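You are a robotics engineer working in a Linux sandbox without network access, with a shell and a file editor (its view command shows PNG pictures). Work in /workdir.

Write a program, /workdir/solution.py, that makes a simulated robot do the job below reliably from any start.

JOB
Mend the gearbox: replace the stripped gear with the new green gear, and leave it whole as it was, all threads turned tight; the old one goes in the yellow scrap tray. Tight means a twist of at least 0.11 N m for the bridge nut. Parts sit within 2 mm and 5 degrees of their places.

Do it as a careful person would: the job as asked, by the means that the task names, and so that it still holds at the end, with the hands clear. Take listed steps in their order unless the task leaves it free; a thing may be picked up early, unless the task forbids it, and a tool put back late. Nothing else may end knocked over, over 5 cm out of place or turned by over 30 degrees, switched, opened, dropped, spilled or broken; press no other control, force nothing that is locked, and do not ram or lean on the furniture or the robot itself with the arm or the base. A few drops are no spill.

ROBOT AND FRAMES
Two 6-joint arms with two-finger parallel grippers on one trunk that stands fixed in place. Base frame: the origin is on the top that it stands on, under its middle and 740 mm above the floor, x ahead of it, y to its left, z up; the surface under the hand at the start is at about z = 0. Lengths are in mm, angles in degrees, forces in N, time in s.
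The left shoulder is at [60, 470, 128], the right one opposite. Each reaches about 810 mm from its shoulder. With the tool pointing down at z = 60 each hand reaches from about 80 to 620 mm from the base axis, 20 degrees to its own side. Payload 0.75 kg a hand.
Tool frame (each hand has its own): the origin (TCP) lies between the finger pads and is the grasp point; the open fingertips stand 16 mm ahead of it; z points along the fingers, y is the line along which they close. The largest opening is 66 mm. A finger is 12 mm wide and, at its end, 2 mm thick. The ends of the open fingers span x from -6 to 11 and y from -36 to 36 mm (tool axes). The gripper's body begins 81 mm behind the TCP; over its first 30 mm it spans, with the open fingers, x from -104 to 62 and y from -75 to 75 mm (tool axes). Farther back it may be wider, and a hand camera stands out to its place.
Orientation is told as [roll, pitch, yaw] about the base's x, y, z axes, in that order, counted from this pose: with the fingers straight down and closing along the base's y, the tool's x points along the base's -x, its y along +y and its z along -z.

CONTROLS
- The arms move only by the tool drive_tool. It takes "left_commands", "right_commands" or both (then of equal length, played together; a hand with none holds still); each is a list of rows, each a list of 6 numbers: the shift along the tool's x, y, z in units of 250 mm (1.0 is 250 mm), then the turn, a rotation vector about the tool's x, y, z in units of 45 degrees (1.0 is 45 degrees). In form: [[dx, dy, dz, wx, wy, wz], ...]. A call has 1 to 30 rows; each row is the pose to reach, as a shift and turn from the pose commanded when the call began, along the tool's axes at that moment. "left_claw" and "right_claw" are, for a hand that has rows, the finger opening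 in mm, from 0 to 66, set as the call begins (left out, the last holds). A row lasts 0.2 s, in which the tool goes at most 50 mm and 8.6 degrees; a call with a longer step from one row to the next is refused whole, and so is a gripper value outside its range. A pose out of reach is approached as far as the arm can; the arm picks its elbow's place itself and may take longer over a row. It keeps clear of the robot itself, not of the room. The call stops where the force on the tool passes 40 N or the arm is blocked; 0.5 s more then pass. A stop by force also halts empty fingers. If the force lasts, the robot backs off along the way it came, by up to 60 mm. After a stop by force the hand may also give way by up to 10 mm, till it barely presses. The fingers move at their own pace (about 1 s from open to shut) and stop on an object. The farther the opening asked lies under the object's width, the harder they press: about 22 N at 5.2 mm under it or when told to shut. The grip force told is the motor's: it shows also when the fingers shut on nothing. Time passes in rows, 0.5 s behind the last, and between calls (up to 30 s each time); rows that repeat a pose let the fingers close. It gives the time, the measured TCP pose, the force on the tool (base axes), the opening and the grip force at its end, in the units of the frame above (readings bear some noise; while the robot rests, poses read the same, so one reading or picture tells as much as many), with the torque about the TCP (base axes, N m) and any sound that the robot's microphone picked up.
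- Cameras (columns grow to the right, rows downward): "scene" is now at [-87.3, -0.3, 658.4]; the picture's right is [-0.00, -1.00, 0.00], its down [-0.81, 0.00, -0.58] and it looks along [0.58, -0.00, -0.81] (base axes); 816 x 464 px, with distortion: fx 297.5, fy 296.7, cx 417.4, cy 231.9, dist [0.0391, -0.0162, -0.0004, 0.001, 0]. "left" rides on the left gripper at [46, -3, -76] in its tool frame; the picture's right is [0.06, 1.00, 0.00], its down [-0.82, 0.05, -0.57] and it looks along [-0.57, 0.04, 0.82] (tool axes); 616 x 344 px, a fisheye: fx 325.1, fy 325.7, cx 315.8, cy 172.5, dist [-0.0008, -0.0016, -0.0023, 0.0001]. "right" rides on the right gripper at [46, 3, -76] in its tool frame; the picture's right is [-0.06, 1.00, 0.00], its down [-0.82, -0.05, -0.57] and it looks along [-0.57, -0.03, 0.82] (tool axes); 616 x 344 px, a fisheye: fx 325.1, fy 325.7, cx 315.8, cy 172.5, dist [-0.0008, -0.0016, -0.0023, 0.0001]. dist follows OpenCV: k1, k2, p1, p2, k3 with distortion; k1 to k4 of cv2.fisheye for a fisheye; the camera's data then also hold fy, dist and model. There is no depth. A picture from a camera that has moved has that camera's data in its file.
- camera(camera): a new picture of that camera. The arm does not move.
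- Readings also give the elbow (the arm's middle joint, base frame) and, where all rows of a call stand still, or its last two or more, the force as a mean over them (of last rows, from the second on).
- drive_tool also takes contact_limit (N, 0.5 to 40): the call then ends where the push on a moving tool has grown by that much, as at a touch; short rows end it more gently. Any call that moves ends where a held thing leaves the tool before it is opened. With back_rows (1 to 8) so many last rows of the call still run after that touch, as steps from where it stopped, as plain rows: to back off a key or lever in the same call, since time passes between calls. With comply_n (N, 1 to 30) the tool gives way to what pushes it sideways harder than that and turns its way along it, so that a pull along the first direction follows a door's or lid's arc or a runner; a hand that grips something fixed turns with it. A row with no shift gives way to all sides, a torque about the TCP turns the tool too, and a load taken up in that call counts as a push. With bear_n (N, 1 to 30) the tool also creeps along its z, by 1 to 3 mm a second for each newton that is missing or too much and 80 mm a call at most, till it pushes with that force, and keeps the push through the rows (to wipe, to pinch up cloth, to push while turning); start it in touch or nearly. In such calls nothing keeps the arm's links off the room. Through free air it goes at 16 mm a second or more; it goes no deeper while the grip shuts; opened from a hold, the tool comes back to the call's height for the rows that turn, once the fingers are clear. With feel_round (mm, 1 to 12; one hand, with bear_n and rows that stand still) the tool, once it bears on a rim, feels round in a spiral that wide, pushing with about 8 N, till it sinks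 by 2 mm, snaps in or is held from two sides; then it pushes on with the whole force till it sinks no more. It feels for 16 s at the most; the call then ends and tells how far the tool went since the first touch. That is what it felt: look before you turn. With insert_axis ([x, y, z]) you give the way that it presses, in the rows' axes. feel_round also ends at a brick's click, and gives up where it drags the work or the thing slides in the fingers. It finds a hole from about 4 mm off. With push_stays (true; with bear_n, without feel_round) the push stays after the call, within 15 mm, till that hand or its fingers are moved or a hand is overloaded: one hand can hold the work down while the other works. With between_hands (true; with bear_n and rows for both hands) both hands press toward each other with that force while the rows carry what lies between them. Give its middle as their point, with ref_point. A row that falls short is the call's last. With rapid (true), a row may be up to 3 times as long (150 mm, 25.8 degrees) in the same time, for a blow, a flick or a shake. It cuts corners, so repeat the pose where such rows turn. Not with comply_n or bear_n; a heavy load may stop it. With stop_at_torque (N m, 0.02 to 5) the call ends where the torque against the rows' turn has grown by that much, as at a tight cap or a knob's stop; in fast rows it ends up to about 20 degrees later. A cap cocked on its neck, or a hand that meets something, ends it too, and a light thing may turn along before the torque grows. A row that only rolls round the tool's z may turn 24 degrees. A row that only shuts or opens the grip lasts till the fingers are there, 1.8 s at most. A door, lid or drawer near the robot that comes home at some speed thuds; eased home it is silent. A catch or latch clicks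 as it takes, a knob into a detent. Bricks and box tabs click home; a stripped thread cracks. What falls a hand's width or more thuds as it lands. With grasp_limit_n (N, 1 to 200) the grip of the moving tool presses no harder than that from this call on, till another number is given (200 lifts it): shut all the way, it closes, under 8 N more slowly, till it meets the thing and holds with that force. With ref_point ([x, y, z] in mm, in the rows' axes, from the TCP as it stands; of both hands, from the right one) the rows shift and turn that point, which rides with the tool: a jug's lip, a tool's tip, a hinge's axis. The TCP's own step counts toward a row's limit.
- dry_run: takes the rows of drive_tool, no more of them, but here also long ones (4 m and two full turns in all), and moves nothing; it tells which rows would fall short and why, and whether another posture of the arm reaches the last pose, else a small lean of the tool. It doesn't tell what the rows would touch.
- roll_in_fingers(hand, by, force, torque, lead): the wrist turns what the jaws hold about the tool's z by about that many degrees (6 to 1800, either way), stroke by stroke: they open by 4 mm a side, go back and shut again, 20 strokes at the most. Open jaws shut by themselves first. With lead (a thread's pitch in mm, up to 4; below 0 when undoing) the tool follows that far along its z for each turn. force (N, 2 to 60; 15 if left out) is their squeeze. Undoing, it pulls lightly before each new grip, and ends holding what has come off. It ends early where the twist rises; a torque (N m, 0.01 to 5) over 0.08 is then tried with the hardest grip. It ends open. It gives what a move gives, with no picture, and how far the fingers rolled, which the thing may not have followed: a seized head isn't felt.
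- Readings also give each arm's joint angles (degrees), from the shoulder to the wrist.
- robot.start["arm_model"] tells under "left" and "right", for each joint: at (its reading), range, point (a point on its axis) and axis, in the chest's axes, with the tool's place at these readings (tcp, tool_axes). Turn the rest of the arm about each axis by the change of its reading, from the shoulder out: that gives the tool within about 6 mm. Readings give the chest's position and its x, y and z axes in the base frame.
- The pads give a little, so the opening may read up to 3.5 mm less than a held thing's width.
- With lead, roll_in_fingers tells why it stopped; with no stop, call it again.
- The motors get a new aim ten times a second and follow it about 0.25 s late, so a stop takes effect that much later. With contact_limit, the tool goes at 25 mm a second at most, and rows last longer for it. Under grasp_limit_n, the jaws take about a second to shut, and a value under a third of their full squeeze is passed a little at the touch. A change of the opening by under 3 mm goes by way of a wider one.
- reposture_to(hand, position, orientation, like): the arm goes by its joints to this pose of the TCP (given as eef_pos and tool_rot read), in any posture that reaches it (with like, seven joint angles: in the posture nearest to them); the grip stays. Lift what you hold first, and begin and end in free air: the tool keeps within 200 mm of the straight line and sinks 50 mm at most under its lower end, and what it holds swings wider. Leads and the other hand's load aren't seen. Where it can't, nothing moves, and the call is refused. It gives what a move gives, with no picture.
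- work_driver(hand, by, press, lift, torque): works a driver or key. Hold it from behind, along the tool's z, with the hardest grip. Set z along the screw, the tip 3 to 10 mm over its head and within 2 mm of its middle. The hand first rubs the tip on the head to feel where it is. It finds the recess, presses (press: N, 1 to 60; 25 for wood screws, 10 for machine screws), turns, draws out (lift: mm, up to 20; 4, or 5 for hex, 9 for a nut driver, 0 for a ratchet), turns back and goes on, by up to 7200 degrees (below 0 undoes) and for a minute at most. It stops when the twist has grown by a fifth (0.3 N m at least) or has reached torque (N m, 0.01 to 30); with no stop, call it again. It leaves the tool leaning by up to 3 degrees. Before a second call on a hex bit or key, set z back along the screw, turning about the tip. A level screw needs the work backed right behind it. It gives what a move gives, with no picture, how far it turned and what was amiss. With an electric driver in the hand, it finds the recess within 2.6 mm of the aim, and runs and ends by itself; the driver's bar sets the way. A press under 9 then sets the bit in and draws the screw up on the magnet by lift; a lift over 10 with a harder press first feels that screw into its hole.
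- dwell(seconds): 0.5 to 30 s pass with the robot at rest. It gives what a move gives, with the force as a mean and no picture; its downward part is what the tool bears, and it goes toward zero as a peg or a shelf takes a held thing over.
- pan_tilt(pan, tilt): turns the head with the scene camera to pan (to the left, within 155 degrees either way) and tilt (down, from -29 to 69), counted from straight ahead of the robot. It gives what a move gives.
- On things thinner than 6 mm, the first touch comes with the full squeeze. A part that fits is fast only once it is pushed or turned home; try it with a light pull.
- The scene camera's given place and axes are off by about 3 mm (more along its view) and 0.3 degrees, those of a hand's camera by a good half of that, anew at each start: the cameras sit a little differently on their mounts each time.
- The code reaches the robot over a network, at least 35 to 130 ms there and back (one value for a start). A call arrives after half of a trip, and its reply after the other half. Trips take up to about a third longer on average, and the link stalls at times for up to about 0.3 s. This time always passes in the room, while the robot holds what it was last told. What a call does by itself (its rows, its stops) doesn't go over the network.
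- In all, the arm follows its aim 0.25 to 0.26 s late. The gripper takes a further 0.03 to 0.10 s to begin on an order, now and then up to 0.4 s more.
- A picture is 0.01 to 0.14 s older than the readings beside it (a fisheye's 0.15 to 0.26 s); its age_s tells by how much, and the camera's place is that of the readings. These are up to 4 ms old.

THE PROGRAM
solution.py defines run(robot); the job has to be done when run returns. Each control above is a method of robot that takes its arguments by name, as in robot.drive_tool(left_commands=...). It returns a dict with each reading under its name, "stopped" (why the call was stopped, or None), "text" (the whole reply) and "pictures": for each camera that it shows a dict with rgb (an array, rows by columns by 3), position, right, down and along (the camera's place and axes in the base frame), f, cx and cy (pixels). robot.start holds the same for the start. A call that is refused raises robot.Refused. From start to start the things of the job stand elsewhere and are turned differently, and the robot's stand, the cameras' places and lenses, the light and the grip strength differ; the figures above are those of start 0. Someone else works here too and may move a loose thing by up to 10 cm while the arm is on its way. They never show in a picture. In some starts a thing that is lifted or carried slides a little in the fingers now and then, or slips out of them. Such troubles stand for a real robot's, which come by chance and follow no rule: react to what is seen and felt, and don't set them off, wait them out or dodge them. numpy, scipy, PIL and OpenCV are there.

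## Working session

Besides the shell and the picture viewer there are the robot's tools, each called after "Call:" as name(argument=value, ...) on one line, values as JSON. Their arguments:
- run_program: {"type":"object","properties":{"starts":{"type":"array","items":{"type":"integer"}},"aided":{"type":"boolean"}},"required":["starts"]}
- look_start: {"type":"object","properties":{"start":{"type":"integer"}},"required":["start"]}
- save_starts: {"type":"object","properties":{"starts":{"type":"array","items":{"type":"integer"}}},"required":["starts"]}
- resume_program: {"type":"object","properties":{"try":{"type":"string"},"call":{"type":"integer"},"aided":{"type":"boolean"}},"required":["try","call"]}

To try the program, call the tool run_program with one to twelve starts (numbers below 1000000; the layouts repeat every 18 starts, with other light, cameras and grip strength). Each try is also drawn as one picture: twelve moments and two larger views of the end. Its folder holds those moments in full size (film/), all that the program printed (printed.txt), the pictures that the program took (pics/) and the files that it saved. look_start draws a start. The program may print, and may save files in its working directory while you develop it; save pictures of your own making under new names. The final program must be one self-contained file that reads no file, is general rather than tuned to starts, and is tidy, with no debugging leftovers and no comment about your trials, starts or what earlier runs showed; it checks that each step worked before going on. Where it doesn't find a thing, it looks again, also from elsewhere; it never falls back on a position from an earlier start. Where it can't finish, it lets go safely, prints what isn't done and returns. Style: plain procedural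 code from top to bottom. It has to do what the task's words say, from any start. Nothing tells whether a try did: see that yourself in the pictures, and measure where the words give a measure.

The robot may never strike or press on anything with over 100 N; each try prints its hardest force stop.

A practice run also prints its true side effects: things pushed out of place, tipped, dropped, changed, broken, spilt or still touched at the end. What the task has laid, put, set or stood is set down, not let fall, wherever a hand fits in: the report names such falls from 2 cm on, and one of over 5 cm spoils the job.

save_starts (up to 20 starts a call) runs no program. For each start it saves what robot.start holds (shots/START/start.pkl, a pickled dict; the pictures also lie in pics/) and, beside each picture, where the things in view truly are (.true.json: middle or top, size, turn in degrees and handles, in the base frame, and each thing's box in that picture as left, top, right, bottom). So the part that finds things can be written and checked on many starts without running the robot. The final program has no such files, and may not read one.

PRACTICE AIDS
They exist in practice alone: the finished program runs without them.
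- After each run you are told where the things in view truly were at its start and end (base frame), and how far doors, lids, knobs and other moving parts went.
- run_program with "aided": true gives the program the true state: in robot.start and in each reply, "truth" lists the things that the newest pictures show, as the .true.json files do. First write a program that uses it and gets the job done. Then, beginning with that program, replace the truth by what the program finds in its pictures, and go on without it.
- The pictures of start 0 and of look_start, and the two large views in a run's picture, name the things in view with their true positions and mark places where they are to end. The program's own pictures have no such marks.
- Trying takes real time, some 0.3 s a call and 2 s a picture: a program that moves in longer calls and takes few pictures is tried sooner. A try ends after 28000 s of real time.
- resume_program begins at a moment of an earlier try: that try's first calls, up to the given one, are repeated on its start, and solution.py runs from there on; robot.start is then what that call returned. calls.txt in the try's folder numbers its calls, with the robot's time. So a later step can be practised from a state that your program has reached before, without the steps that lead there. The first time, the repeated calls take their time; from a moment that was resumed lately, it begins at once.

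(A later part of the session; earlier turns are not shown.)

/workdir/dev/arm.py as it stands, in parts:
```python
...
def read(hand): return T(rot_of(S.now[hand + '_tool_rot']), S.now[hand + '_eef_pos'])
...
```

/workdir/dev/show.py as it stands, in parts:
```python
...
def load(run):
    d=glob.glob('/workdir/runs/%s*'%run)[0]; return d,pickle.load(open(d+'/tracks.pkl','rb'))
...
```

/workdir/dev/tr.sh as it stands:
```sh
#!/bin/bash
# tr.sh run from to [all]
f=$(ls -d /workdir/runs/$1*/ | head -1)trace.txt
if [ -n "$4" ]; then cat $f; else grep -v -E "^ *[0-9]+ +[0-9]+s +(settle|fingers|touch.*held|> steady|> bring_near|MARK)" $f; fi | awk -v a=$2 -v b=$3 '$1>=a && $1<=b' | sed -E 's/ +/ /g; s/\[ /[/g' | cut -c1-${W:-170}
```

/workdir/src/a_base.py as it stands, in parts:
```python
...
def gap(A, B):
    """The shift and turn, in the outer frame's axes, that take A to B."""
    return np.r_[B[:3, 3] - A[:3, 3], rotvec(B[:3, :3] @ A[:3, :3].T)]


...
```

```bash
cd /workdir && ls runs | tail -8; dev/tr.sh 024_start3 0 60 all; echo ------; dev/tr.sh 024_start16 0 2000 all | grep -n -B8 SETBACK | cut -c1-200
```

```text
022_start1
023_start1
024_start0
024_start12
024_start15
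024_start16
024_start3
024_start8
 0 0s > rest left
 2 6s travel left -> [-52.1 425.4 200.6] tilt[0. 0.5] yaw -0.5 F[-0.2 -1.2 1.6] Mz 0.02 w 66.0
 3 7s MARK 0 call 3
 3 7s STEP 0 bring_near new gear
 4 8s MARK 1 call 4
 4 8s STEP 1 take_off left nut
 4 8s > steady right
 6 13s travel right 66.0 -> [0.4 -90.3 169.2] tilt[0. 0.2] yaw 89.9 F[0.7 -0.2 2.4] Mz 0.00 w 66.0
 7 13s TRUE blue gear [0, 27, 62] y-90 t0; green gear [-70, -248, 30] y14 t0; white gear [0, -42, 77] y-90 t0; bearing bridge [0, 0, 88] y-90 t0; bridge nut [0, 90, 91] y
 7 13s sight right -> True 0.80/338 err [11.1 -10.9 0.9 -2.4 -0.2 1.3]
 9 17s travel right 42.0 -> [0.8 -116.5 134.5] tilt[0.1 -49.9] yaw 89.9 F[0.2 1.1 2. ] Mz 0.03 w 42.0
 10 17s sight right -> True 0.80/202 err [3.8 -5.7 -1.3 -0.7 0.2 3.2]
 11 19s settle right 2.0 -> [-0.7 -92.2 112.4] tilt[0.5 -49.8] yaw 90.2 F[-2.5 -2.6 0.3] Mz 0.05 w 42.0
 12 20s settle right 2.0 -> [-1.2 -92. 83.6] tilt[0.5 -50. ] yaw 90.2 F[0.9 -0.5 2.6] Mz 0.05 w 42.0
 13 20s sight right -> True 0.67/103 err [3.6 -4.1 -0.4 -0.2 0.1 3.3]
 14 21s settle right 1.2 -> [0.8 -92.7 80.3] tilt[-0.3 -50.1] yaw 89.9 F[0.2 -0.4 2.4] Mz 0.01 w 42.0
 15 24s touch [2.6 -88.9 71.2] tilt[-0.7 -51.4] yaw 89.4 F[-1.3 -1.8 13.5] Mz -0.04 w 42.0
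 15 24s > unscrew left left nut
 15 24s > come_over left 26.5
 17 29s travel left 26.5 -> [0.1 90.4 142.1] tilt[-0.1 -0.2] yaw -89.9 F[-0.2 -1. 3.2] Mz 0.03 w 27.0
 18 29s sight left -> False 0.29/80 err [0. 0. 0. 0. 0. 0.]
 18 29s SETBACK the left hand does not see the gearbox
 18 29s STEP 1 take_off left nut
 18 29s > steady right
 18 29s > unscrew left left nut
 18 29s > come_over left 26.5
 21 32s travel left 26.5 -> [0.5 89.4 140.2] tilt[0. -0.3] yaw -90.0 F[4.2 -9. 1.6] Mz 0.02 w 27.0
 22 32s sight left -> False 0.27/75 err [0. 0. 0. 0. 0. 0.]
 22 32s SETBACK the left hand does not see the gearbox
 22 32s STEP 1 take_off left nut
 22 32s > steady right
 22 32s > unscrew left left nut
 22 32s > come_over left 26.5
 25 36s travel left 26.5 -> [0.5 89.1 143.6] tilt[-0.1 -0.1] yaw -89.9 F[4.3 -8.2 1.4] Mz 0.05 w 27.0
 26 36s sight left -> False 0.27/85 err [0. 0. 0. 0. 0. 0.]
 26 36s SETBACK the left hand does not see the gearbox
------
403- 465 662s spin -2.5 [0. -89.8 106.7] tilt[-0.4 -0.1] yaw 55.5 F[0.7 -0.1 -0.2] Mz 0.31 w 17.8
404- 468 665s MARK 8 call 468
405- 468 665s STEP 8 screw_on left nut
406- 468 665s > bring_near left nut left
407- 468 665s > pick left left nut
408- 471 671s travel left 34.0 -> [-81.6 136.8 96.9] tilt[-1.1 1.9] yaw -88.8 F[0.7 -0.8 2.3] Mz 0.07 w 34.0
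409- 472 671s TRUE green gear [0, -7, 66] y0 t0; bridge nut [0, -90, 91] y37 t0; gearbox frame [0, 0, 56] y-90 t0
410- 472 671s locate left left nut 35.0 -> True 0.75/40 [-82.1 139.9 16.1][0.5 -0.4 -179.2]
411: 476 676s SETBACK something is in the way of the left hand
412- 476 676s STEP 8 screw_on left nut
413- 476 676s > bring_near left nut left
414- 476 676s > pick left left nut
415- 479 679s travel left 34.0 -> [-79.7 136.4 92.3] tilt[-0.5 0.7] yaw -89.1 F[2.7 -6. 0.3] Mz -0.03 w 34.0
416- 480 679s TRUE bridge nut [-88, 139, 24] y92 t0
417- 480 679s locate left left nut 35.0 -> True 0.73/41 [-81.9 140.1 16.2][0.5 -0.5 -179. ]
418: 484 683s SETBACK something is in the way of the left hand
419- 484 683s STEP 8 screw_on left nut
420- 484 683s > bring_near left nut left
421- 484 683s > pick left left nut
422- 487 686s travel left 34.0 -> [-81.5 138.1 91.1] tilt[-0.6 0.8] yaw -88.6 F[0. -0.2 1.9] Mz 0.02 w 34.0
423- 488 686s locate left left nut 35.0 -> True 0.74/39 [-81.8 139.7 16. ][0.6 -0.5 -178.8]
424: 492 690s SETBACK something is in the way of the left hand
```

```bash
cd /workdir && cat dev/show.py; python3 dev/show.py 024_start3 18 22 -c 2 -s 1.3 -w 1600
```

```text
"""show.py run call [call...] [-c cols] : overlays of the tracks on those pictures"""
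import sys,glob,pickle
from PIL import Image
for f in ('src/a_base','src/b_shapes','src/c_vision','dev/ov'): exec(open('/workdir/%s.py'%f).read())
def load(run):
    d=glob.glob('/workdir/runs/%s*'%run)[0]; return d,pickle.load(open(d+'/tracks.pkl','rb'))
def pic(d,t):
    cams=[int(l.split()[0]) for l in open(d+'/calls.txt') if 'camera' in l]
    fs=sorted((x for x in glob.glob(d+'/pics/*.png')),key=lambda x:int(x.split('/')[-1].split('_')[0]))
    f=fs[cams.index(t['call'])-len(cams)] if t['call'] else d+'/pics/000_scene.png'
    c=dict(t['c']); c['rgb']=np.array(Image.open(f).convert('RGB')); h,w=c['rgb'].shape[:2]
    c['hidden']=np.unpackbits(t['hidden'])[:h*w].reshape(h,w)>0; develop(c,t['gain']); return c
if __name__=='__main__':
    import argparse
    a=argparse.ArgumentParser(); a.add_argument('run'); a.add_argument('calls',type=int,nargs='+'); a.add_argument('-c',type=int,default=3); a.add_argument('-s',type=float,default=1.5); a.add_argument('-w',type=int,default=340); a=a.parse_args()
    d,T=load(a.run); ims=[]
    for n in a.calls:
        ts=[t for t in T if t['call']==n]; c=pic(d,ts[0]); last={}
        for t in ts: last[(len(t['shape']),t['shape'][0].colour)]=t
        m=overlay(c,[(t['shape'],t['result'][0],t['others']) for t in last.values()],a.s)
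        k=max(0,int((m.shape[1]-a.w*a.s)/2)); m=np.ascontiguousarray(m[:,k:m.shape[1]-k]); cv2.putText(m,'%d '%n+' '.join('%.2f/%d'%t['result'][1:] for t in last.values()),(4,14),0,.5,(0,255,255)); ims.append(m)
    sheet(ims,min(a.c,len(ims)))
```

View /workdir/pics/m.png

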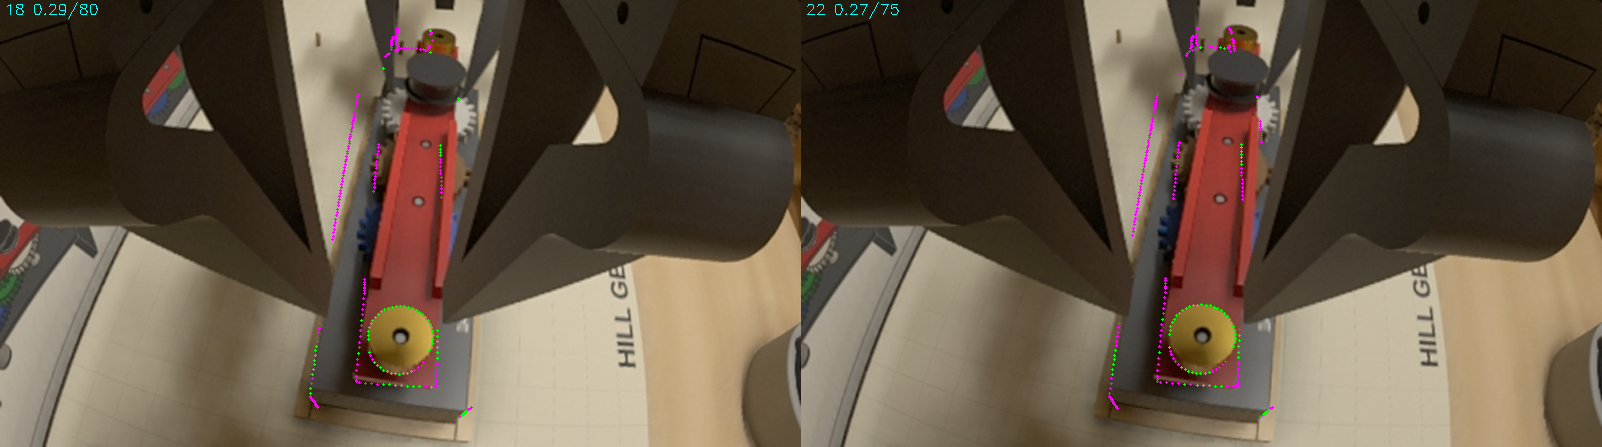

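```bash
cd /workdir && for s in 0 8 12 15 16; do echo "=== $s"; dev/tr.sh 024_start$s/ 0 2000 all 2>/dev/null | head -0; grep -B4 SETBACK runs/024_start$s/trace.txt | sed -E 's/ +/ /g' | cut -c1-170; done | head -120
```

```text
=== 0
 18 27s > unscrew left left nut
 18 27s > come_over left 26.5
 20 32s travel left 26.5 -> [ 1.9 91.7 139.9] tilt[ 0.1 -0.8] yaw -89.7 F[-0.6 1.6 0.4] Mz 0.01 w 27.0
 21 32s sight left -> False 0.32/76 err [0. 0. 0. 0. 0. 0.]
 21 32s SETBACK the left hand does not see the gearbox
--
 442 604s fingers right 0.0 -> [ 0. -90.4 108.6] tilt[0. 0.1] yaw -149.5 F[-0.7 -0.8 1.4] Mz 0.04 w 18.7
 443 608s stroke right right nut -1.0 -> [ 0.8 -90.4 108. ] tilt[-0.2 0.1] yaw -89.2 F[-0.6 -1.2 1.2] Mz 0.00 w 18.7
 444 609s fingers right 26.5 -> [ 1.3 -90.1 107.8] tilt[-0.3 -0.2] yaw -89.6 F[ 0.2 0.5 -0.1] Mz -0.04 w 26.6
 445 610s settle right 1.6 -> [ -0.4 -88.7 115. ] tilt[-0.2 0. ] yaw -89.3 F[ 0.5 0. -3.3] Mz 0.03 w 26.6
 450 617s SETBACK something is in the way of the right hand
--
 490 680s > pick left left nut
 493 687s travel left 34.0 -> [-84.4 133.1 96.9] tilt[-0.7 1.5] yaw -89.4 F[-0.1 -0.2 1.3] Mz 0.03 w 33.8
 494 687s TRUE blue gear [0, 28, 62] y-90 t0; green gear [0, -6, 66] y106 t0; bearing bridge [0, 1, 88] y-90 t0; bridge nut [0, -89, 91] y29 t0; gearbox frame [0, 1, 56] 
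 494 687s locate left left nut 35.0 -> True 0.79/42 [-91.2 143.2 17.6][ 0.1 0. -179.2]
 498 691s SETBACK something is in the way of the left hand
=== 8
 406 548s lower right 86.6 4.2 -1.1 0.0 -> 90.36 [ -1.4 -90.7 111.3] tilt[0.7 0.3] yaw 90.6 F[-3.7 -2.6 11.2] Mz -0.06 w 17.5 held [ -1.5 -89.8 90.4][-0.4 0.6 0.3]
 407 550s touch [ -1.6 -91. 111.3] tilt[ 0.1 -0.7] yaw 90.6 F[1.2 5.9 1.2] Mz -0.02 w 17.5 held [ -1.5 -89.8 90.4][0.6 0. 0.4]
 407 550s lower right 86.6 1.8 -4.1 0.0 -> 90.38 [ -1.6 -91. 111.3] tilt[ 0.1 -0.7] yaw 90.6 F[1.2 5.9 1.2] Mz -0.02 w 17.5 held [ -1.5 -89.8 90.4][0.6 0. 0.4]
 408 552s touch [ -0.6 -91.2 120.5] tilt[ 0.2 -0.2] yaw 90.4 F[-2.4 -3. -1.9] Mz 0.03 w 17.5 held [ -0.5 -90.2 99.6][0.1 0.1 0.1]
 408 552s SETBACK the right nut does not go on
--
 517 710s > pick left left nut
 520 716s travel left 34.0 -> [-104.4 134.6 95.4] tilt[-1.1 1.5] yaw -89.1 F[ 0.8 -1. 1.6] Mz 0.00 w 34.3
 521 716s TRUE blue gear [1, 28, 62] y-93 t0; green gear [1, -6, 66] y-116 t0; white gear [1, -40, 77] y-82 t0; bridge nut [-108, 139, 24] y84 t0; bridge nut [1, -89, 91]
 521 716s locate left left nut 35.0 -> True 0.72/41 [-106.8 131.3 18.5][ 0.2 -0.3 -179.1]
 525 720s SETBACK something is in the way of the left hand
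--
 584 792s let_go left 26.5 -> [ -0.2 82.5 110.9] tilt[-0.4 1.5] yaw -89.9 F[-1.4 2.6 -2.2] Mz 0.00 w 26.7
 585 793s settle left 1.6 -> [ -1.2 90.5 119. ] tilt[ 0. -0.3] yaw -90.0 F[ 1.2 -0.1 -2.9] Mz 0.02 w 26.7
 586 793s TRUE blue gear [1, 28, 62] y-92 t0; bridge nut [1, 81, 93] y66 t30; bridge nut [1, -89, 91] y35 t0
 586 793s sight left -> False 0.46/97 err [4.9 9.1 2.7 0.8 1.4 1.3]
 586 793s SETBACK the left hand does not see the gearbox
--
 586 793s > steady right
 586 793s > come_over left 26.5
 589 796s travel left 26.5 -> [ 0. 89.9 144. ] tilt[0.1 0.1] yaw -89.9 F[-3.2 3.4 -1.1] Mz 0.05 w 26.7
 590 796s sight left -> False 0.49/122 err [4.9 9.1 2.7 0.8 1.4 1.3]
 590 796s SETBACK the left hand does not see the gearbox
=== 12
 415 598s > pick left left nut
 418 604s travel left 34.0 -> [-82. 156.6 96.8] tilt[-0.7 0.9] yaw -89.1 F[-0.3 0.6 1.3] Mz -0.02 w 33.6
 419 604s TRUE white gear [0, -42, 77] y-90 t0; bearing bridge [0, 0, 88] y-90 t0; bridge nut [0, -90, 91] y60 t0; output pulley [0, -42, 99] y-90 t0
 419 604s locate left left nut 35.0 -> True 0.70/38 [-85.1 162.4 19. ][ 0.1 0.2 -179.9]
 423 608s SETBACK something is in the way of the left hand
=== 15
 490 703s > pick left left nut
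 493 708s travel left 34.0 -> [-81.8 134.7 99.8] tilt[-1.1 1.5] yaw -89.8 F[ 0.9 -0.8 3. ] Mz 0.04 w 33.6
 494 708s TRUE blue gear [0, 28, 62] y-90 t0; green gear [1, -6, 66] y-75 t0; white gear [0, -41, 77] y-84 t0; bearing bridge [0, 1, 88] y-90 t0; bridge nut [-87, 138, 24
 494 708s locate left left nut 35.0 -> True 0.77/43 [-84.3 134. 19.4][ -0.3 0.2 179.3]
 498 713s SETBACK something is in the way of the left hand
=== 16
 468 665s > pick left left nut
 471 671s travel left 34.0 -> [-81.6 136.8 96.9] tilt[-1.1 1.9] yaw -88.8 F[ 0.7 -0.8 2.3] Mz 0.07 w 34.0
 472 671s TRUE green gear [0, -7, 66] y0 t0; bridge nut [0, -90, 91] y37 t0; gearbox frame [0, 0, 56] y-90 t0
 472 671s locate left left nut 35.0 -> True 0.75/40 [-82.1 139.9 16.1][ 0.5 -0.4 -179.2]
 476 676s SETBACK something is in the way of the left hand
--
 476 676s > pick left left nut
 479 679s travel left 34.0 -> [-79.7 136.4 92.3] tilt[-0.5 0.7] yaw -89.1 F[ 2.7 -6. 0.3] Mz -0.03 w 34.0
 480 679s TRUE bridge nut [-88, 139, 24] y92 t0
 480 679s locate left left nut 35.0 -> True 0.73/41 [-81.9 140.1 16.2][ 0.5 -0.5 -179. ]
 484 683s SETBACK something is in the way of the left hand
--
 484 683s > bring_near left nut left
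 484 683s > pick left left nut
 487 686s travel left 34.0 -> [-81.5 138.1 91.1] tilt[-0.6 0.8] yaw -88.6 F[ 0. -0.2 1.9] Mz 0.02 w 34.0
 488 686s locate left left nut 35.0 -> True 0.74/39 [-81.8 139.7 16. ][ 0.6 -0.5 -178.8]
 492 690s SETBACK something is in the way of the left hand
```

```bash
cd /workdir && cat > dev/mv.py <<'E'
"""mv.py run from to : the moves"""
import sys,glob,pickle
exec(open('/workdir/src/a_base.py').read())
np.set_printoptions(precision=1, suppress=True, linewidth=220)
d=glob.glob('/workdir/runs/%s*'%sys.argv[1])[0]
M,A=pickle.load(open(d+'/moves.pkl','rb'))
for m in M:
    if int(sys.argv[2])<=m['call']<=int(sys.argv[3]):
        print(m['call'],m['hand'][0],'way',gap(m['r0'],m['goal'])[:3],'miss',gap(m['goal'],m['r1']),'sag',m['sag'][:3],'F',np.array(m['F']),'q',m['q1'][:3], 'T' if m['touch'] else '')
E
python3 dev/mv.py 024_start16 468 492
```

```text
469 l way [-0.   0.  68.5] miss [ 1.5 -3.6 14.  -1.9 -0.6  0.1] sag [ 0.4 -1.9  2.8] F [ 0.   0.2 -2.2] q [47.9 19.  94.3] 
471 l way [ -3.8   0.9 -77.3] miss [ 5.7 -4.4 14.5 -1.6 -0.9  0.6] sag [-0.1 -0.6  1.4] F [ 0.7 -0.8  2.3] q [63.4 24.7 81.4] 
473 l way [ -0.3   1.9 -38.1] miss [ 1.5 -4.9 13.6 -1.  -0.5  0.2] sag [-1.5  0.8 -0. ] F [ 0.4 -0.7  2.3] q [63.4 27.  82.6] 
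474 l way [ -1.5   4.9 -13.6] miss [ 1.2 -3.  11.3 -0.4 -0.2  0.1] sag [-2.1  2.2 -1.4] F [0.  0.7 0.5] q [63.4 27.3 82.6] 
475 l way [ -1.2   3.  -11.3] miss [ 1.7 -2.7 10.  -0.4 -0.3  0.1] sag [-2.5  3.3 -2.8] F [-0.3 -0.9  1.2] q [63.3 27.3 82.8] 
476 l way [ -1.7   2.7 -10. ] miss [ 1.2 -1.4  8.6 -0.2  0.   0. ] sag [-3.1  4.2 -4.2] F [-1.2 -0.2  1.2] q [63.3 27.3 83. ] 
477 l way [-0.   0.  14.4] miss [ 1.9 -3.8  9.5 -0.4 -0.3 -0. ] sag [-1.5  0.8 -0. ] F [ 0.5  0.4 -2.4] q [63.3 26.4 79.8] 
479 l way [-2.7  4.7 -9. ] miss [ 2.5 -3.7 10.1 -0.4 -0.2  0.1] sag [-2.2  2.1 -1.4] F [ 2.7 -6.   0.3] q [63.3 26.1 80.1] 
481 l way [ -1.9   2.6 -33.2] miss [ 1.3 -2.  11.  -0.3 -0.2  0. ] sag [-3.1  3.4 -2.8] F [0.7 0.9 0.8] q [63.3 27.1 82.8] 
482 l way [ -1.3   2.  -11. ] miss [ 0.4 -2.   8.8 -0.2 -0.1  0. ] sag [-3.5  4.1 -4.2] F [-0.7  0.6  0.3] q [63.4 27.3 82.9] 
483 l way [-0.4  2.  -8.8] miss [ 0.3 -2.1  8.3 -0.2 -0.1  0. ] sag [-3.7  4.8 -5.6] F [ 0.4 -1.3  2.2] q [63.4 27.4 83. ] 
484 l way [-0.3  2.1 -8.3] miss [-0.2 -1.6  6.3 -0.1  0.1  0. ] sag [-3.8  5.6 -7. ] F [ 0.9 -1.6  1.5] q [63.4 27.5 83.3] 
485 l way [-0.   0.  16.7] miss [0.  0.4 7.5 0.  0.  0. ] sag [-3.1  3.4 -2.8] F [ 0.8 -2.4 -2.2] q [63.4 25.9 81. ] 
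487 l way [-0.9  2.2 -9.8] miss [ 0.6 -2.1  8.9 -0.5 -0.3  0.4] sag [-3.1  3.3 -4.2] F [ 0.  -0.2  1.9] q [63.4 25.7 81.1] 
489 l way [ -0.4   0.7 -32.2] miss [ 1.4 -2.9  8.  -0.6 -0.2  0.3] sag [-3.3  4.  -5.6] F [ 0.5 -0.8  2.1] q [63.3 27.4 83. ] 
490 l way [-1.4  2.9 -8. ] miss [ 0.4 -1.2  5.6  0.1  0.   0.3] sag [-3.8  5.1 -7. ] F [-0.6  1.8  0.8] q [63.4 27.7 83. ] 
491 l way [-0.4  1.2 -5.6] miss [ 0.3 -1.1  5.4  0.1  0.1  0.3] sag [-3.9  5.5 -8.4] F [-0.2 -0.9  1.8] q [63.4 27.7 83. ] 
492 l way [-0.3  1.1 -5.4] miss [ 0.5 -1.1  5.   0.  -0.   0.1] sag [-4.1  5.9 -9.8] F [ 0.4 -1.2  1.6] q [63.4 27.7 83.1] 
```

```bash
cd /workdir && python3 dev/mv.py 024_start0 425 470; dev/tr.sh 024_start0 428 490 all; sed -n '440,452p' runs/024_start0/calls.txt | cut -c1-200
```

```text
425 r way [ 0.2 -1.9 -0.3] miss [ 0.3  1.1 -0.1  0.1 -0.1  0.1] sag [0.1 1.1 0.7] F [1.8 2.8 0. ] q [ 59.9   9.1 101.4] 
426 r way [-0.3 -1.1  0.1] miss [ 0.6 -0.1  0.2 -0.  -0.   0.1] sag [0.  0.8 0.7] F [2.  3.7 0.4] q [ 59.9   8.9 101.4] 
430 r way [0.4 1.2 4. ] miss [ 0.2  0.3  2.4  0.2 -0.1  0. ] sag [-0.2  0.8  0.7] F [ 1.1  1.6 -1.8] q [ 59.9   8.4 100.8] 
432 r way [-0.4 -0.2 -8.4] miss [ 0.4  0.5 -0.3 -0.1  0.   0.2] sag [-0.2  0.7 -0.2] F [0.1 0.8 2. ] q [ 60.    9.2 101.3] 
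436 r way [ 0.3 -0.5  6.3] miss [-0.3  0.4 -1.  -0.3  0.2  0. ] sag [-0.4  0.6 -0.1] F [-0.3  0.1 -2.3] q [ 60.    8.9 100.7] 
438 r way [-1.4 -1.2 -8.3] miss [-0.1 -1.2  0.7 -0.  -0.   0.2] sag [-0.2  0.4  0.3] F [-0.2 -0.8  1.5] q [ 59.8   8.7 101.8] 
439 r way [ 0.1  1.2 -0.7] miss [ 0.3 -1.3  0.  -0.  -0.  -0.1] sag [-0.2  0.9  0. ] F [-1.  -2.6 -0.5] q [ 59.8   8.9 101.8] 
440 r way [-0.3  1.3 -0. ] miss [ 0.5 -1.  -0.7 -0.1  0.1 -0.3] sag [-0.3  1.3  0. ] F [-1.3 -3.6 -0.3] q [ 59.9   9.  101.8] 
441 r way [-0.5  1.   0.7] miss [ 0.4 -0.9 -0.7 -0.1  0.  -0.3] sag [-0.5  1.7  0.2] F [-2.1 -3.3  0.6] q [ 59.9   9.  101.7] 
445 r way [-1.3  0.1  7.2] miss [-0.4  1.3  0.  -0.1 -0.2  0.3] sag [-0.6  2.   0.5] F [ 0.5  0.  -3.3] q [ 60.2   8.8 100.7] 
447 r way [ 0.8 -3.1 -9.7] miss [-0.9  3.3  7.1  0.6 -0.3  0.4] sag [-0.4  1.6  0.5] F [-1.8  0.3 13.1] q [ 60.3   8.6 100.9] 
448 r way [ 0.9 -3.3 -7.1] miss [-0.7  3.4  7.1  1.  -0.5  0.3] sag [-0.1  0.5 -0.9] F [-1.2 -0.2 15.9] q [ 60.3   8.4 101.2] 
449 r way [ 0.7 -3.4 -7.1] miss [-0.6  3.3  7.1  1.  -0.5  0.3] sag [ 0.1 -0.7 -2.3] F [-2.2 -0.5 14.9] q [ 60.3   8.4 101.2] 
450 r way [ 0.6 -3.3 -7.1] miss [-0.5  3.2  7.1  1.  -0.5  0.2] sag [ 0.3 -1.8 -3.7] F [-2.9 -0.9 16.2] q [ 60.2   8.4 101.2] 
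451 r way [-0.  -0.  27.6] miss [ 1.5  1.4 -1.9 -0.  -0.1 -0.2] sag [-0.4  1.6  0.5] F [ 0.1 -1.1 -2.4] q [60.2  7.3 97.6] 
453 r way [ 1.5 -1.5  0.9] miss [-1.3  0.2  0.5  0.1  0.1  0.3] sag [-1.   1.1  1.1] F [ 1.1  1.9 -0.4] q [60.1  7.  97.4] 
455 r way [  2.2  -0.3 -13.4] miss [ 0.   0.   0.5  0.   0.1 -0.2] sag [-0.5  1.1  1. ] F [0.5 0.5 2.1] q [60.1  7.8 98.8] 
457 r way [ 0.4  0.1 -2.8] miss [ 0.7 -0.5  0.7  0.  -0.1 -0.3] sag [-0.5  1.1  0.8] F [0.7 0.4 1.7] q [60.1  7.8 99.3] 
458 r way [ -0.7   0.5 -14.7] miss [-0.3  0.8 -0.1  0.1  0.   0. ] sag [-0.8  1.2  0.6] F [0.4 0.3 1.8] q [ 60.2   8.9 100.8] 
460 r way [ 1.5 -0.6 -4.3] miss [-1.6 -0.1  0.3  0.1 -0.1  0.5] sag [-0.6  1.   0.6] F [-0.3  0.6  2.2] q [ 60.3   9.  101.9] 
461 r way [ 1.6  0.1 -0.3] miss [-1.   0.2 -0.6  0.  -0.1  0.1] sag [-0.1  1.   0.5] F [-1.3 -1.1  0.9] q [ 60.3   9.2 101.9] 
465 r way [1.5 1.  7.8] miss [ 0.7  0.5  0.6  0.3 -0.1  0. ] sag [0.3 1.  0.7] F [ 1.2  1.2 -1.2] q [ 60.1   8.6 101. ] 
467 r way [-1.   0.  -9.1] miss [ 0.6 -0.8  1.1 -0.2  0.1 -0. ] sag [0.1 0.8 0.5] F [0.2 1.  1.9] q [ 60.    9.2 101.6] 
468 r way [-0.6  0.8 -1.1] miss [ 0.7 -0.9 -0.4 -0.4  0.2 -0.1] sag [-0.1  1.1  0.1] F [-0.2 -1.6  1.2] q [ 60.    9.4 101.6] 
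469 r way [-0.7  0.9  0.4] miss [ 0.4  0.1  1.4  0.2 -0.1 -0.1] sag [-0.4  1.4  0.3] F [ 2.7  2.4 -0.5] q [ 60.1   9.  101.8] 
 428 582s stroke right right nut -1.0 -> [0.1 -90. 110.2] tilt[0. 0.] yaw -88.5 F[-0.6 0.6 0. ] Mz 0.05 w 18.7
 429 583s fingers right 26.5 -> [-0.4 -91.2 111. ] tilt[0.2 0.4] yaw -88.8 F[0.2 -1.8 0.2] Mz -0.03 w 27.0
 430 584s settle right 1.6 -> [0.2 -89.7 117.4] tilt[-0.1 -0.2] yaw -88.8 F[1.1 1.6 -1.8] Mz 0.05 w 27.0
 432 588s settle right 1.1 -> [0.4 -89.5 109.4] tilt[0. 0.1] yaw -149.1 F[0.1 0.8 2. ] Mz 0.08 w 27.0
 433 590s fingers right 0.0 -> [0.9 -89.9 109.1] tilt[-0.1 0.2] yaw -149.0 F[0. -1.1 0.6] Mz 0.00 w 17.6
 434 593s stroke right right nut -1.0 -> [-0.2 -89.3 108.7] tilt[0.1 0.1] yaw -88.3 F[-0.3 1.7 0.2] Mz 0.05 w 17.6
 435 594s fingers right 26.5 -> [-0.3 -89.5 108.7] tilt[0.1 0.2] yaw -88.7 F[0.6 0.9 0.6] Mz 0.01 w 26.6
 436 595s settle right 1.6 -> [-0.3 -89.6 114. ] tilt[0.2 0.3] yaw -88.7 F[-0.3 0.1 -2.3] Mz -0.02 w 26.6
 441 603s settle right 1.1 -> [0.4 -90.9 108.3] tilt[0. 0.1] yaw -149.6 F[-2.1 -3.3 0.6] Mz -0.05 w 26.6
 442 604s fingers right 0.0 -> [0. -90.4 108.6] tilt[0. 0.1] yaw -149.5 F[-0.7 -0.8 1.4] Mz 0.04 w 18.7
 443 608s stroke right right nut -1.0 -> [0.8 -90.4 108. ] tilt[-0.2 0.1] yaw -89.2 F[-0.6 -1.2 1.2] Mz 0.00 w 18.7
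 444 609s fingers right 26.5 -> [1.3 -90.1 107.8] tilt[-0.3 -0.2] yaw -89.6 F[0.2 0.5 -0.1] Mz -0.04 w 26.6
 445 610s settle right 1.6 -> [-0.4 -88.7 115. ] tilt[-0.2 0. ] yaw -89.3 F[0.5 0. -3.3] Mz 0.03 w 26.6
 450 617s SETBACK something is in the way of the right hand
 450 617s STEP 7 screw_on right nut
 450 617s > steady left
 450 617s > come_over right 26.5
 453 624s travel right 26.5 -> [-1.3 -89.8 143.5] tilt[0.1 -0.1] yaw 90.3 F[1.1 1.9 -0.4] Mz 0.01 w 26.6
 454 624s TRUE blue gear [0, 27, 62] y-90 t0; bearing bridge [0, 0, 88] y-90 t0; bridge nut [0, -90, 93] y-51 t0
 454 624s sight right -> True 0.82/222 err [5.1 7.2 0.1 -0.7 -0.9 2.3]
 455 625s settle right 1.5 -> [0. -90. 131.5] tilt[0.1 0. ] yaw 89.8 F[0.5 0.5 2.1] Mz 0.05 w 26.6
 456 625s TRUE bridge nut [-88, 139, 24] y56 t0
 456 625s sight right -> True 0.76/175 err [5.2 7.3 0.5 -0.7 -0.7 2.2]
 457 626s settle right 1.0 -> [0.7 -90.5 129.7] tilt[-0.1 0. ] yaw 89.7 F[0.7 0.4 1.7] Mz -0.01 w 26.6
 458 628s settle right 0.9 -> [-0.3 -89.2 114.9] tilt[0. -0.1] yaw 90.0 F[0.4 0.3 1.8] Mz -0.01 w 26.6
 458 628s settle right 1.6 -> [-0.3 -89.2 114.9] tilt[0. -0.1] yaw 90.0 F[0.4 0.3 1.8] Mz -0.01 w 26.6
 461 632s settle right 1.1 -> [-1. -89.8 107.8] tilt[-0.1 0. ] yaw -148.4 F[-1.3 -1.1 0.9] Mz 0.03 w 26.6
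 462 632s fingers right 0.0 -> [-0.6 -90.1 107.7] tilt[-0.1 0. ] yaw -148.6 F[0.4 1. 1.8] Mz -0.01 w 18.7
 463 637s stroke right right nut -1.0 -> [-0.6 -90.3 107.5] tilt[-0.1 0.1] yaw -87.7 F[2.1 0.5 0.4] Mz 0.09 w 17.6
 464 638s fingers right 26.5 -> [-1.5 -91. 107.2] tilt[0.2 0.3] yaw -88.0 F[-0.1 -1.5 -0.5] Mz -0.05 w 26.6
 465 639s settle right 1.6 -> [0.7 -89.5 115.6] tilt[-0.1 -0.3] yaw -88.0 F[1.2 1.2 -1.2] Mz 0.03 w 26.6
 469 646s settle right 1.1 -> [0.4 -89.9 109.1] tilt[-0.1 -0.2] yaw -149.1 F[2.7 2.4 -0.5] Mz 0.08 w 26.6
 470 647s fingers right 0.0 -> [-0.1 -89.6 109.1] tilt[0. -0.4] yaw -149.1 F[0.4 2. 0.4] Mz 0.01 w 18.7
 471 651s stroke right right nut -1.0 -> [-0.2 -89.1 109.1] tilt[-0.2 -0.3] yaw -88.8 F[1. 2.2 0.5] Mz 0.06 w 18.7
 472 652s fingers right 26.5 -> [-0.4 -89.4 109.1] tilt[-0.2 -0.2] yaw -89.0 F[-0.3 -1.2 -0.2] Mz 0.02 w 27.0
 474 654s settle right 1.6 -> [-0.6 -90.7 114. ] tilt[0.1 0. ] yaw -89.1 F[-3.1 -3.4 -0.7] Mz -0.03 w 27.0
 477 659s settle right 1.1 -> [0.5 -89.3 108.2] tilt[-0.1 -0.1] yaw -149.1 F[0.8 0.9 0.8] Mz 0.06 w 27.0
 478 660s fingers right 0.0 -> [0.3 -89.5 107.9] tilt[0. 0.1] yaw -149.1 F[-0.7 -1.7 -0.6] Mz 0.00 w 18.7
 479 664s stroke right right nut -1.0 -> [-0.5 -89.4 107.4] tilt[0.2 0.2] yaw -88.6 F[-0.9 -2. 0.2] Mz 0.06 w 18.7
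 480 665s fingers right 26.5 -> [-0.4 -89.6 107.5] tilt[0.1 0.3] yaw -89.2 F[-0.7 -1.9 -0.9] Mz -0.03 w 26.6
 481 666s settle right 1.6 -> [-0.4 -89.4 112.8] tilt[0.2 0.3] yaw -89.2 F[-0.2 -0.6 -2. ] Mz -0.01 w 26.6
 484 671s settle right 1.1 -> [-0.4 -89.8 106.2] tilt[0. 0.1] yaw -149.0 F[1.1 2.1 1. ] Mz 0.08 w 26.6
 485 672s fingers right 0.0 -> [-0.5 -89.9 106.1] tilt[0. 0.1] yaw -149.1 F[0. -1.3 0.8] Mz 0.09 w 17.6
 486 672s REPLY ['stopped in row 10 (right hand): the torque grew by the amount asked; the commanded pose is now the measured one']
 486 676s stroke right right nut -1.0 -> stopp [-4.1 -94.7 106.1] tilt[0.7 1.4] yaw 51.8 F[-2. -1.2 0.5] Mz -0.39 w 16.6
 487 677s spin -2.5 [-4.3 -94.7 106.1] tilt[0.8 1.5] yaw 51.1 F[-1.2 -3.2 0.5] Mz 0.42 w 16.6
 490 680s MARK 8 call 490
 490 680s STEP 8 screw_on left nut
 490 680s > bring_near left nut left
 490 680s > pick left left nut
440 601.7 s drive_tool
441 602.7 s drive_tool
442 603.7 s drive_tool
443 607.5 s drive_tool
444 608.6 s drive_tool
445 609.6 s drive_tool
446 613.0 s drive_tool
447 614.0 s drive_tool
448 615.0 s drive_tool
449 616.0 s drive_tool
450 617.0 s drive_tool
451 618.0 s drive_tool
452 622.6 s drive_tool
```

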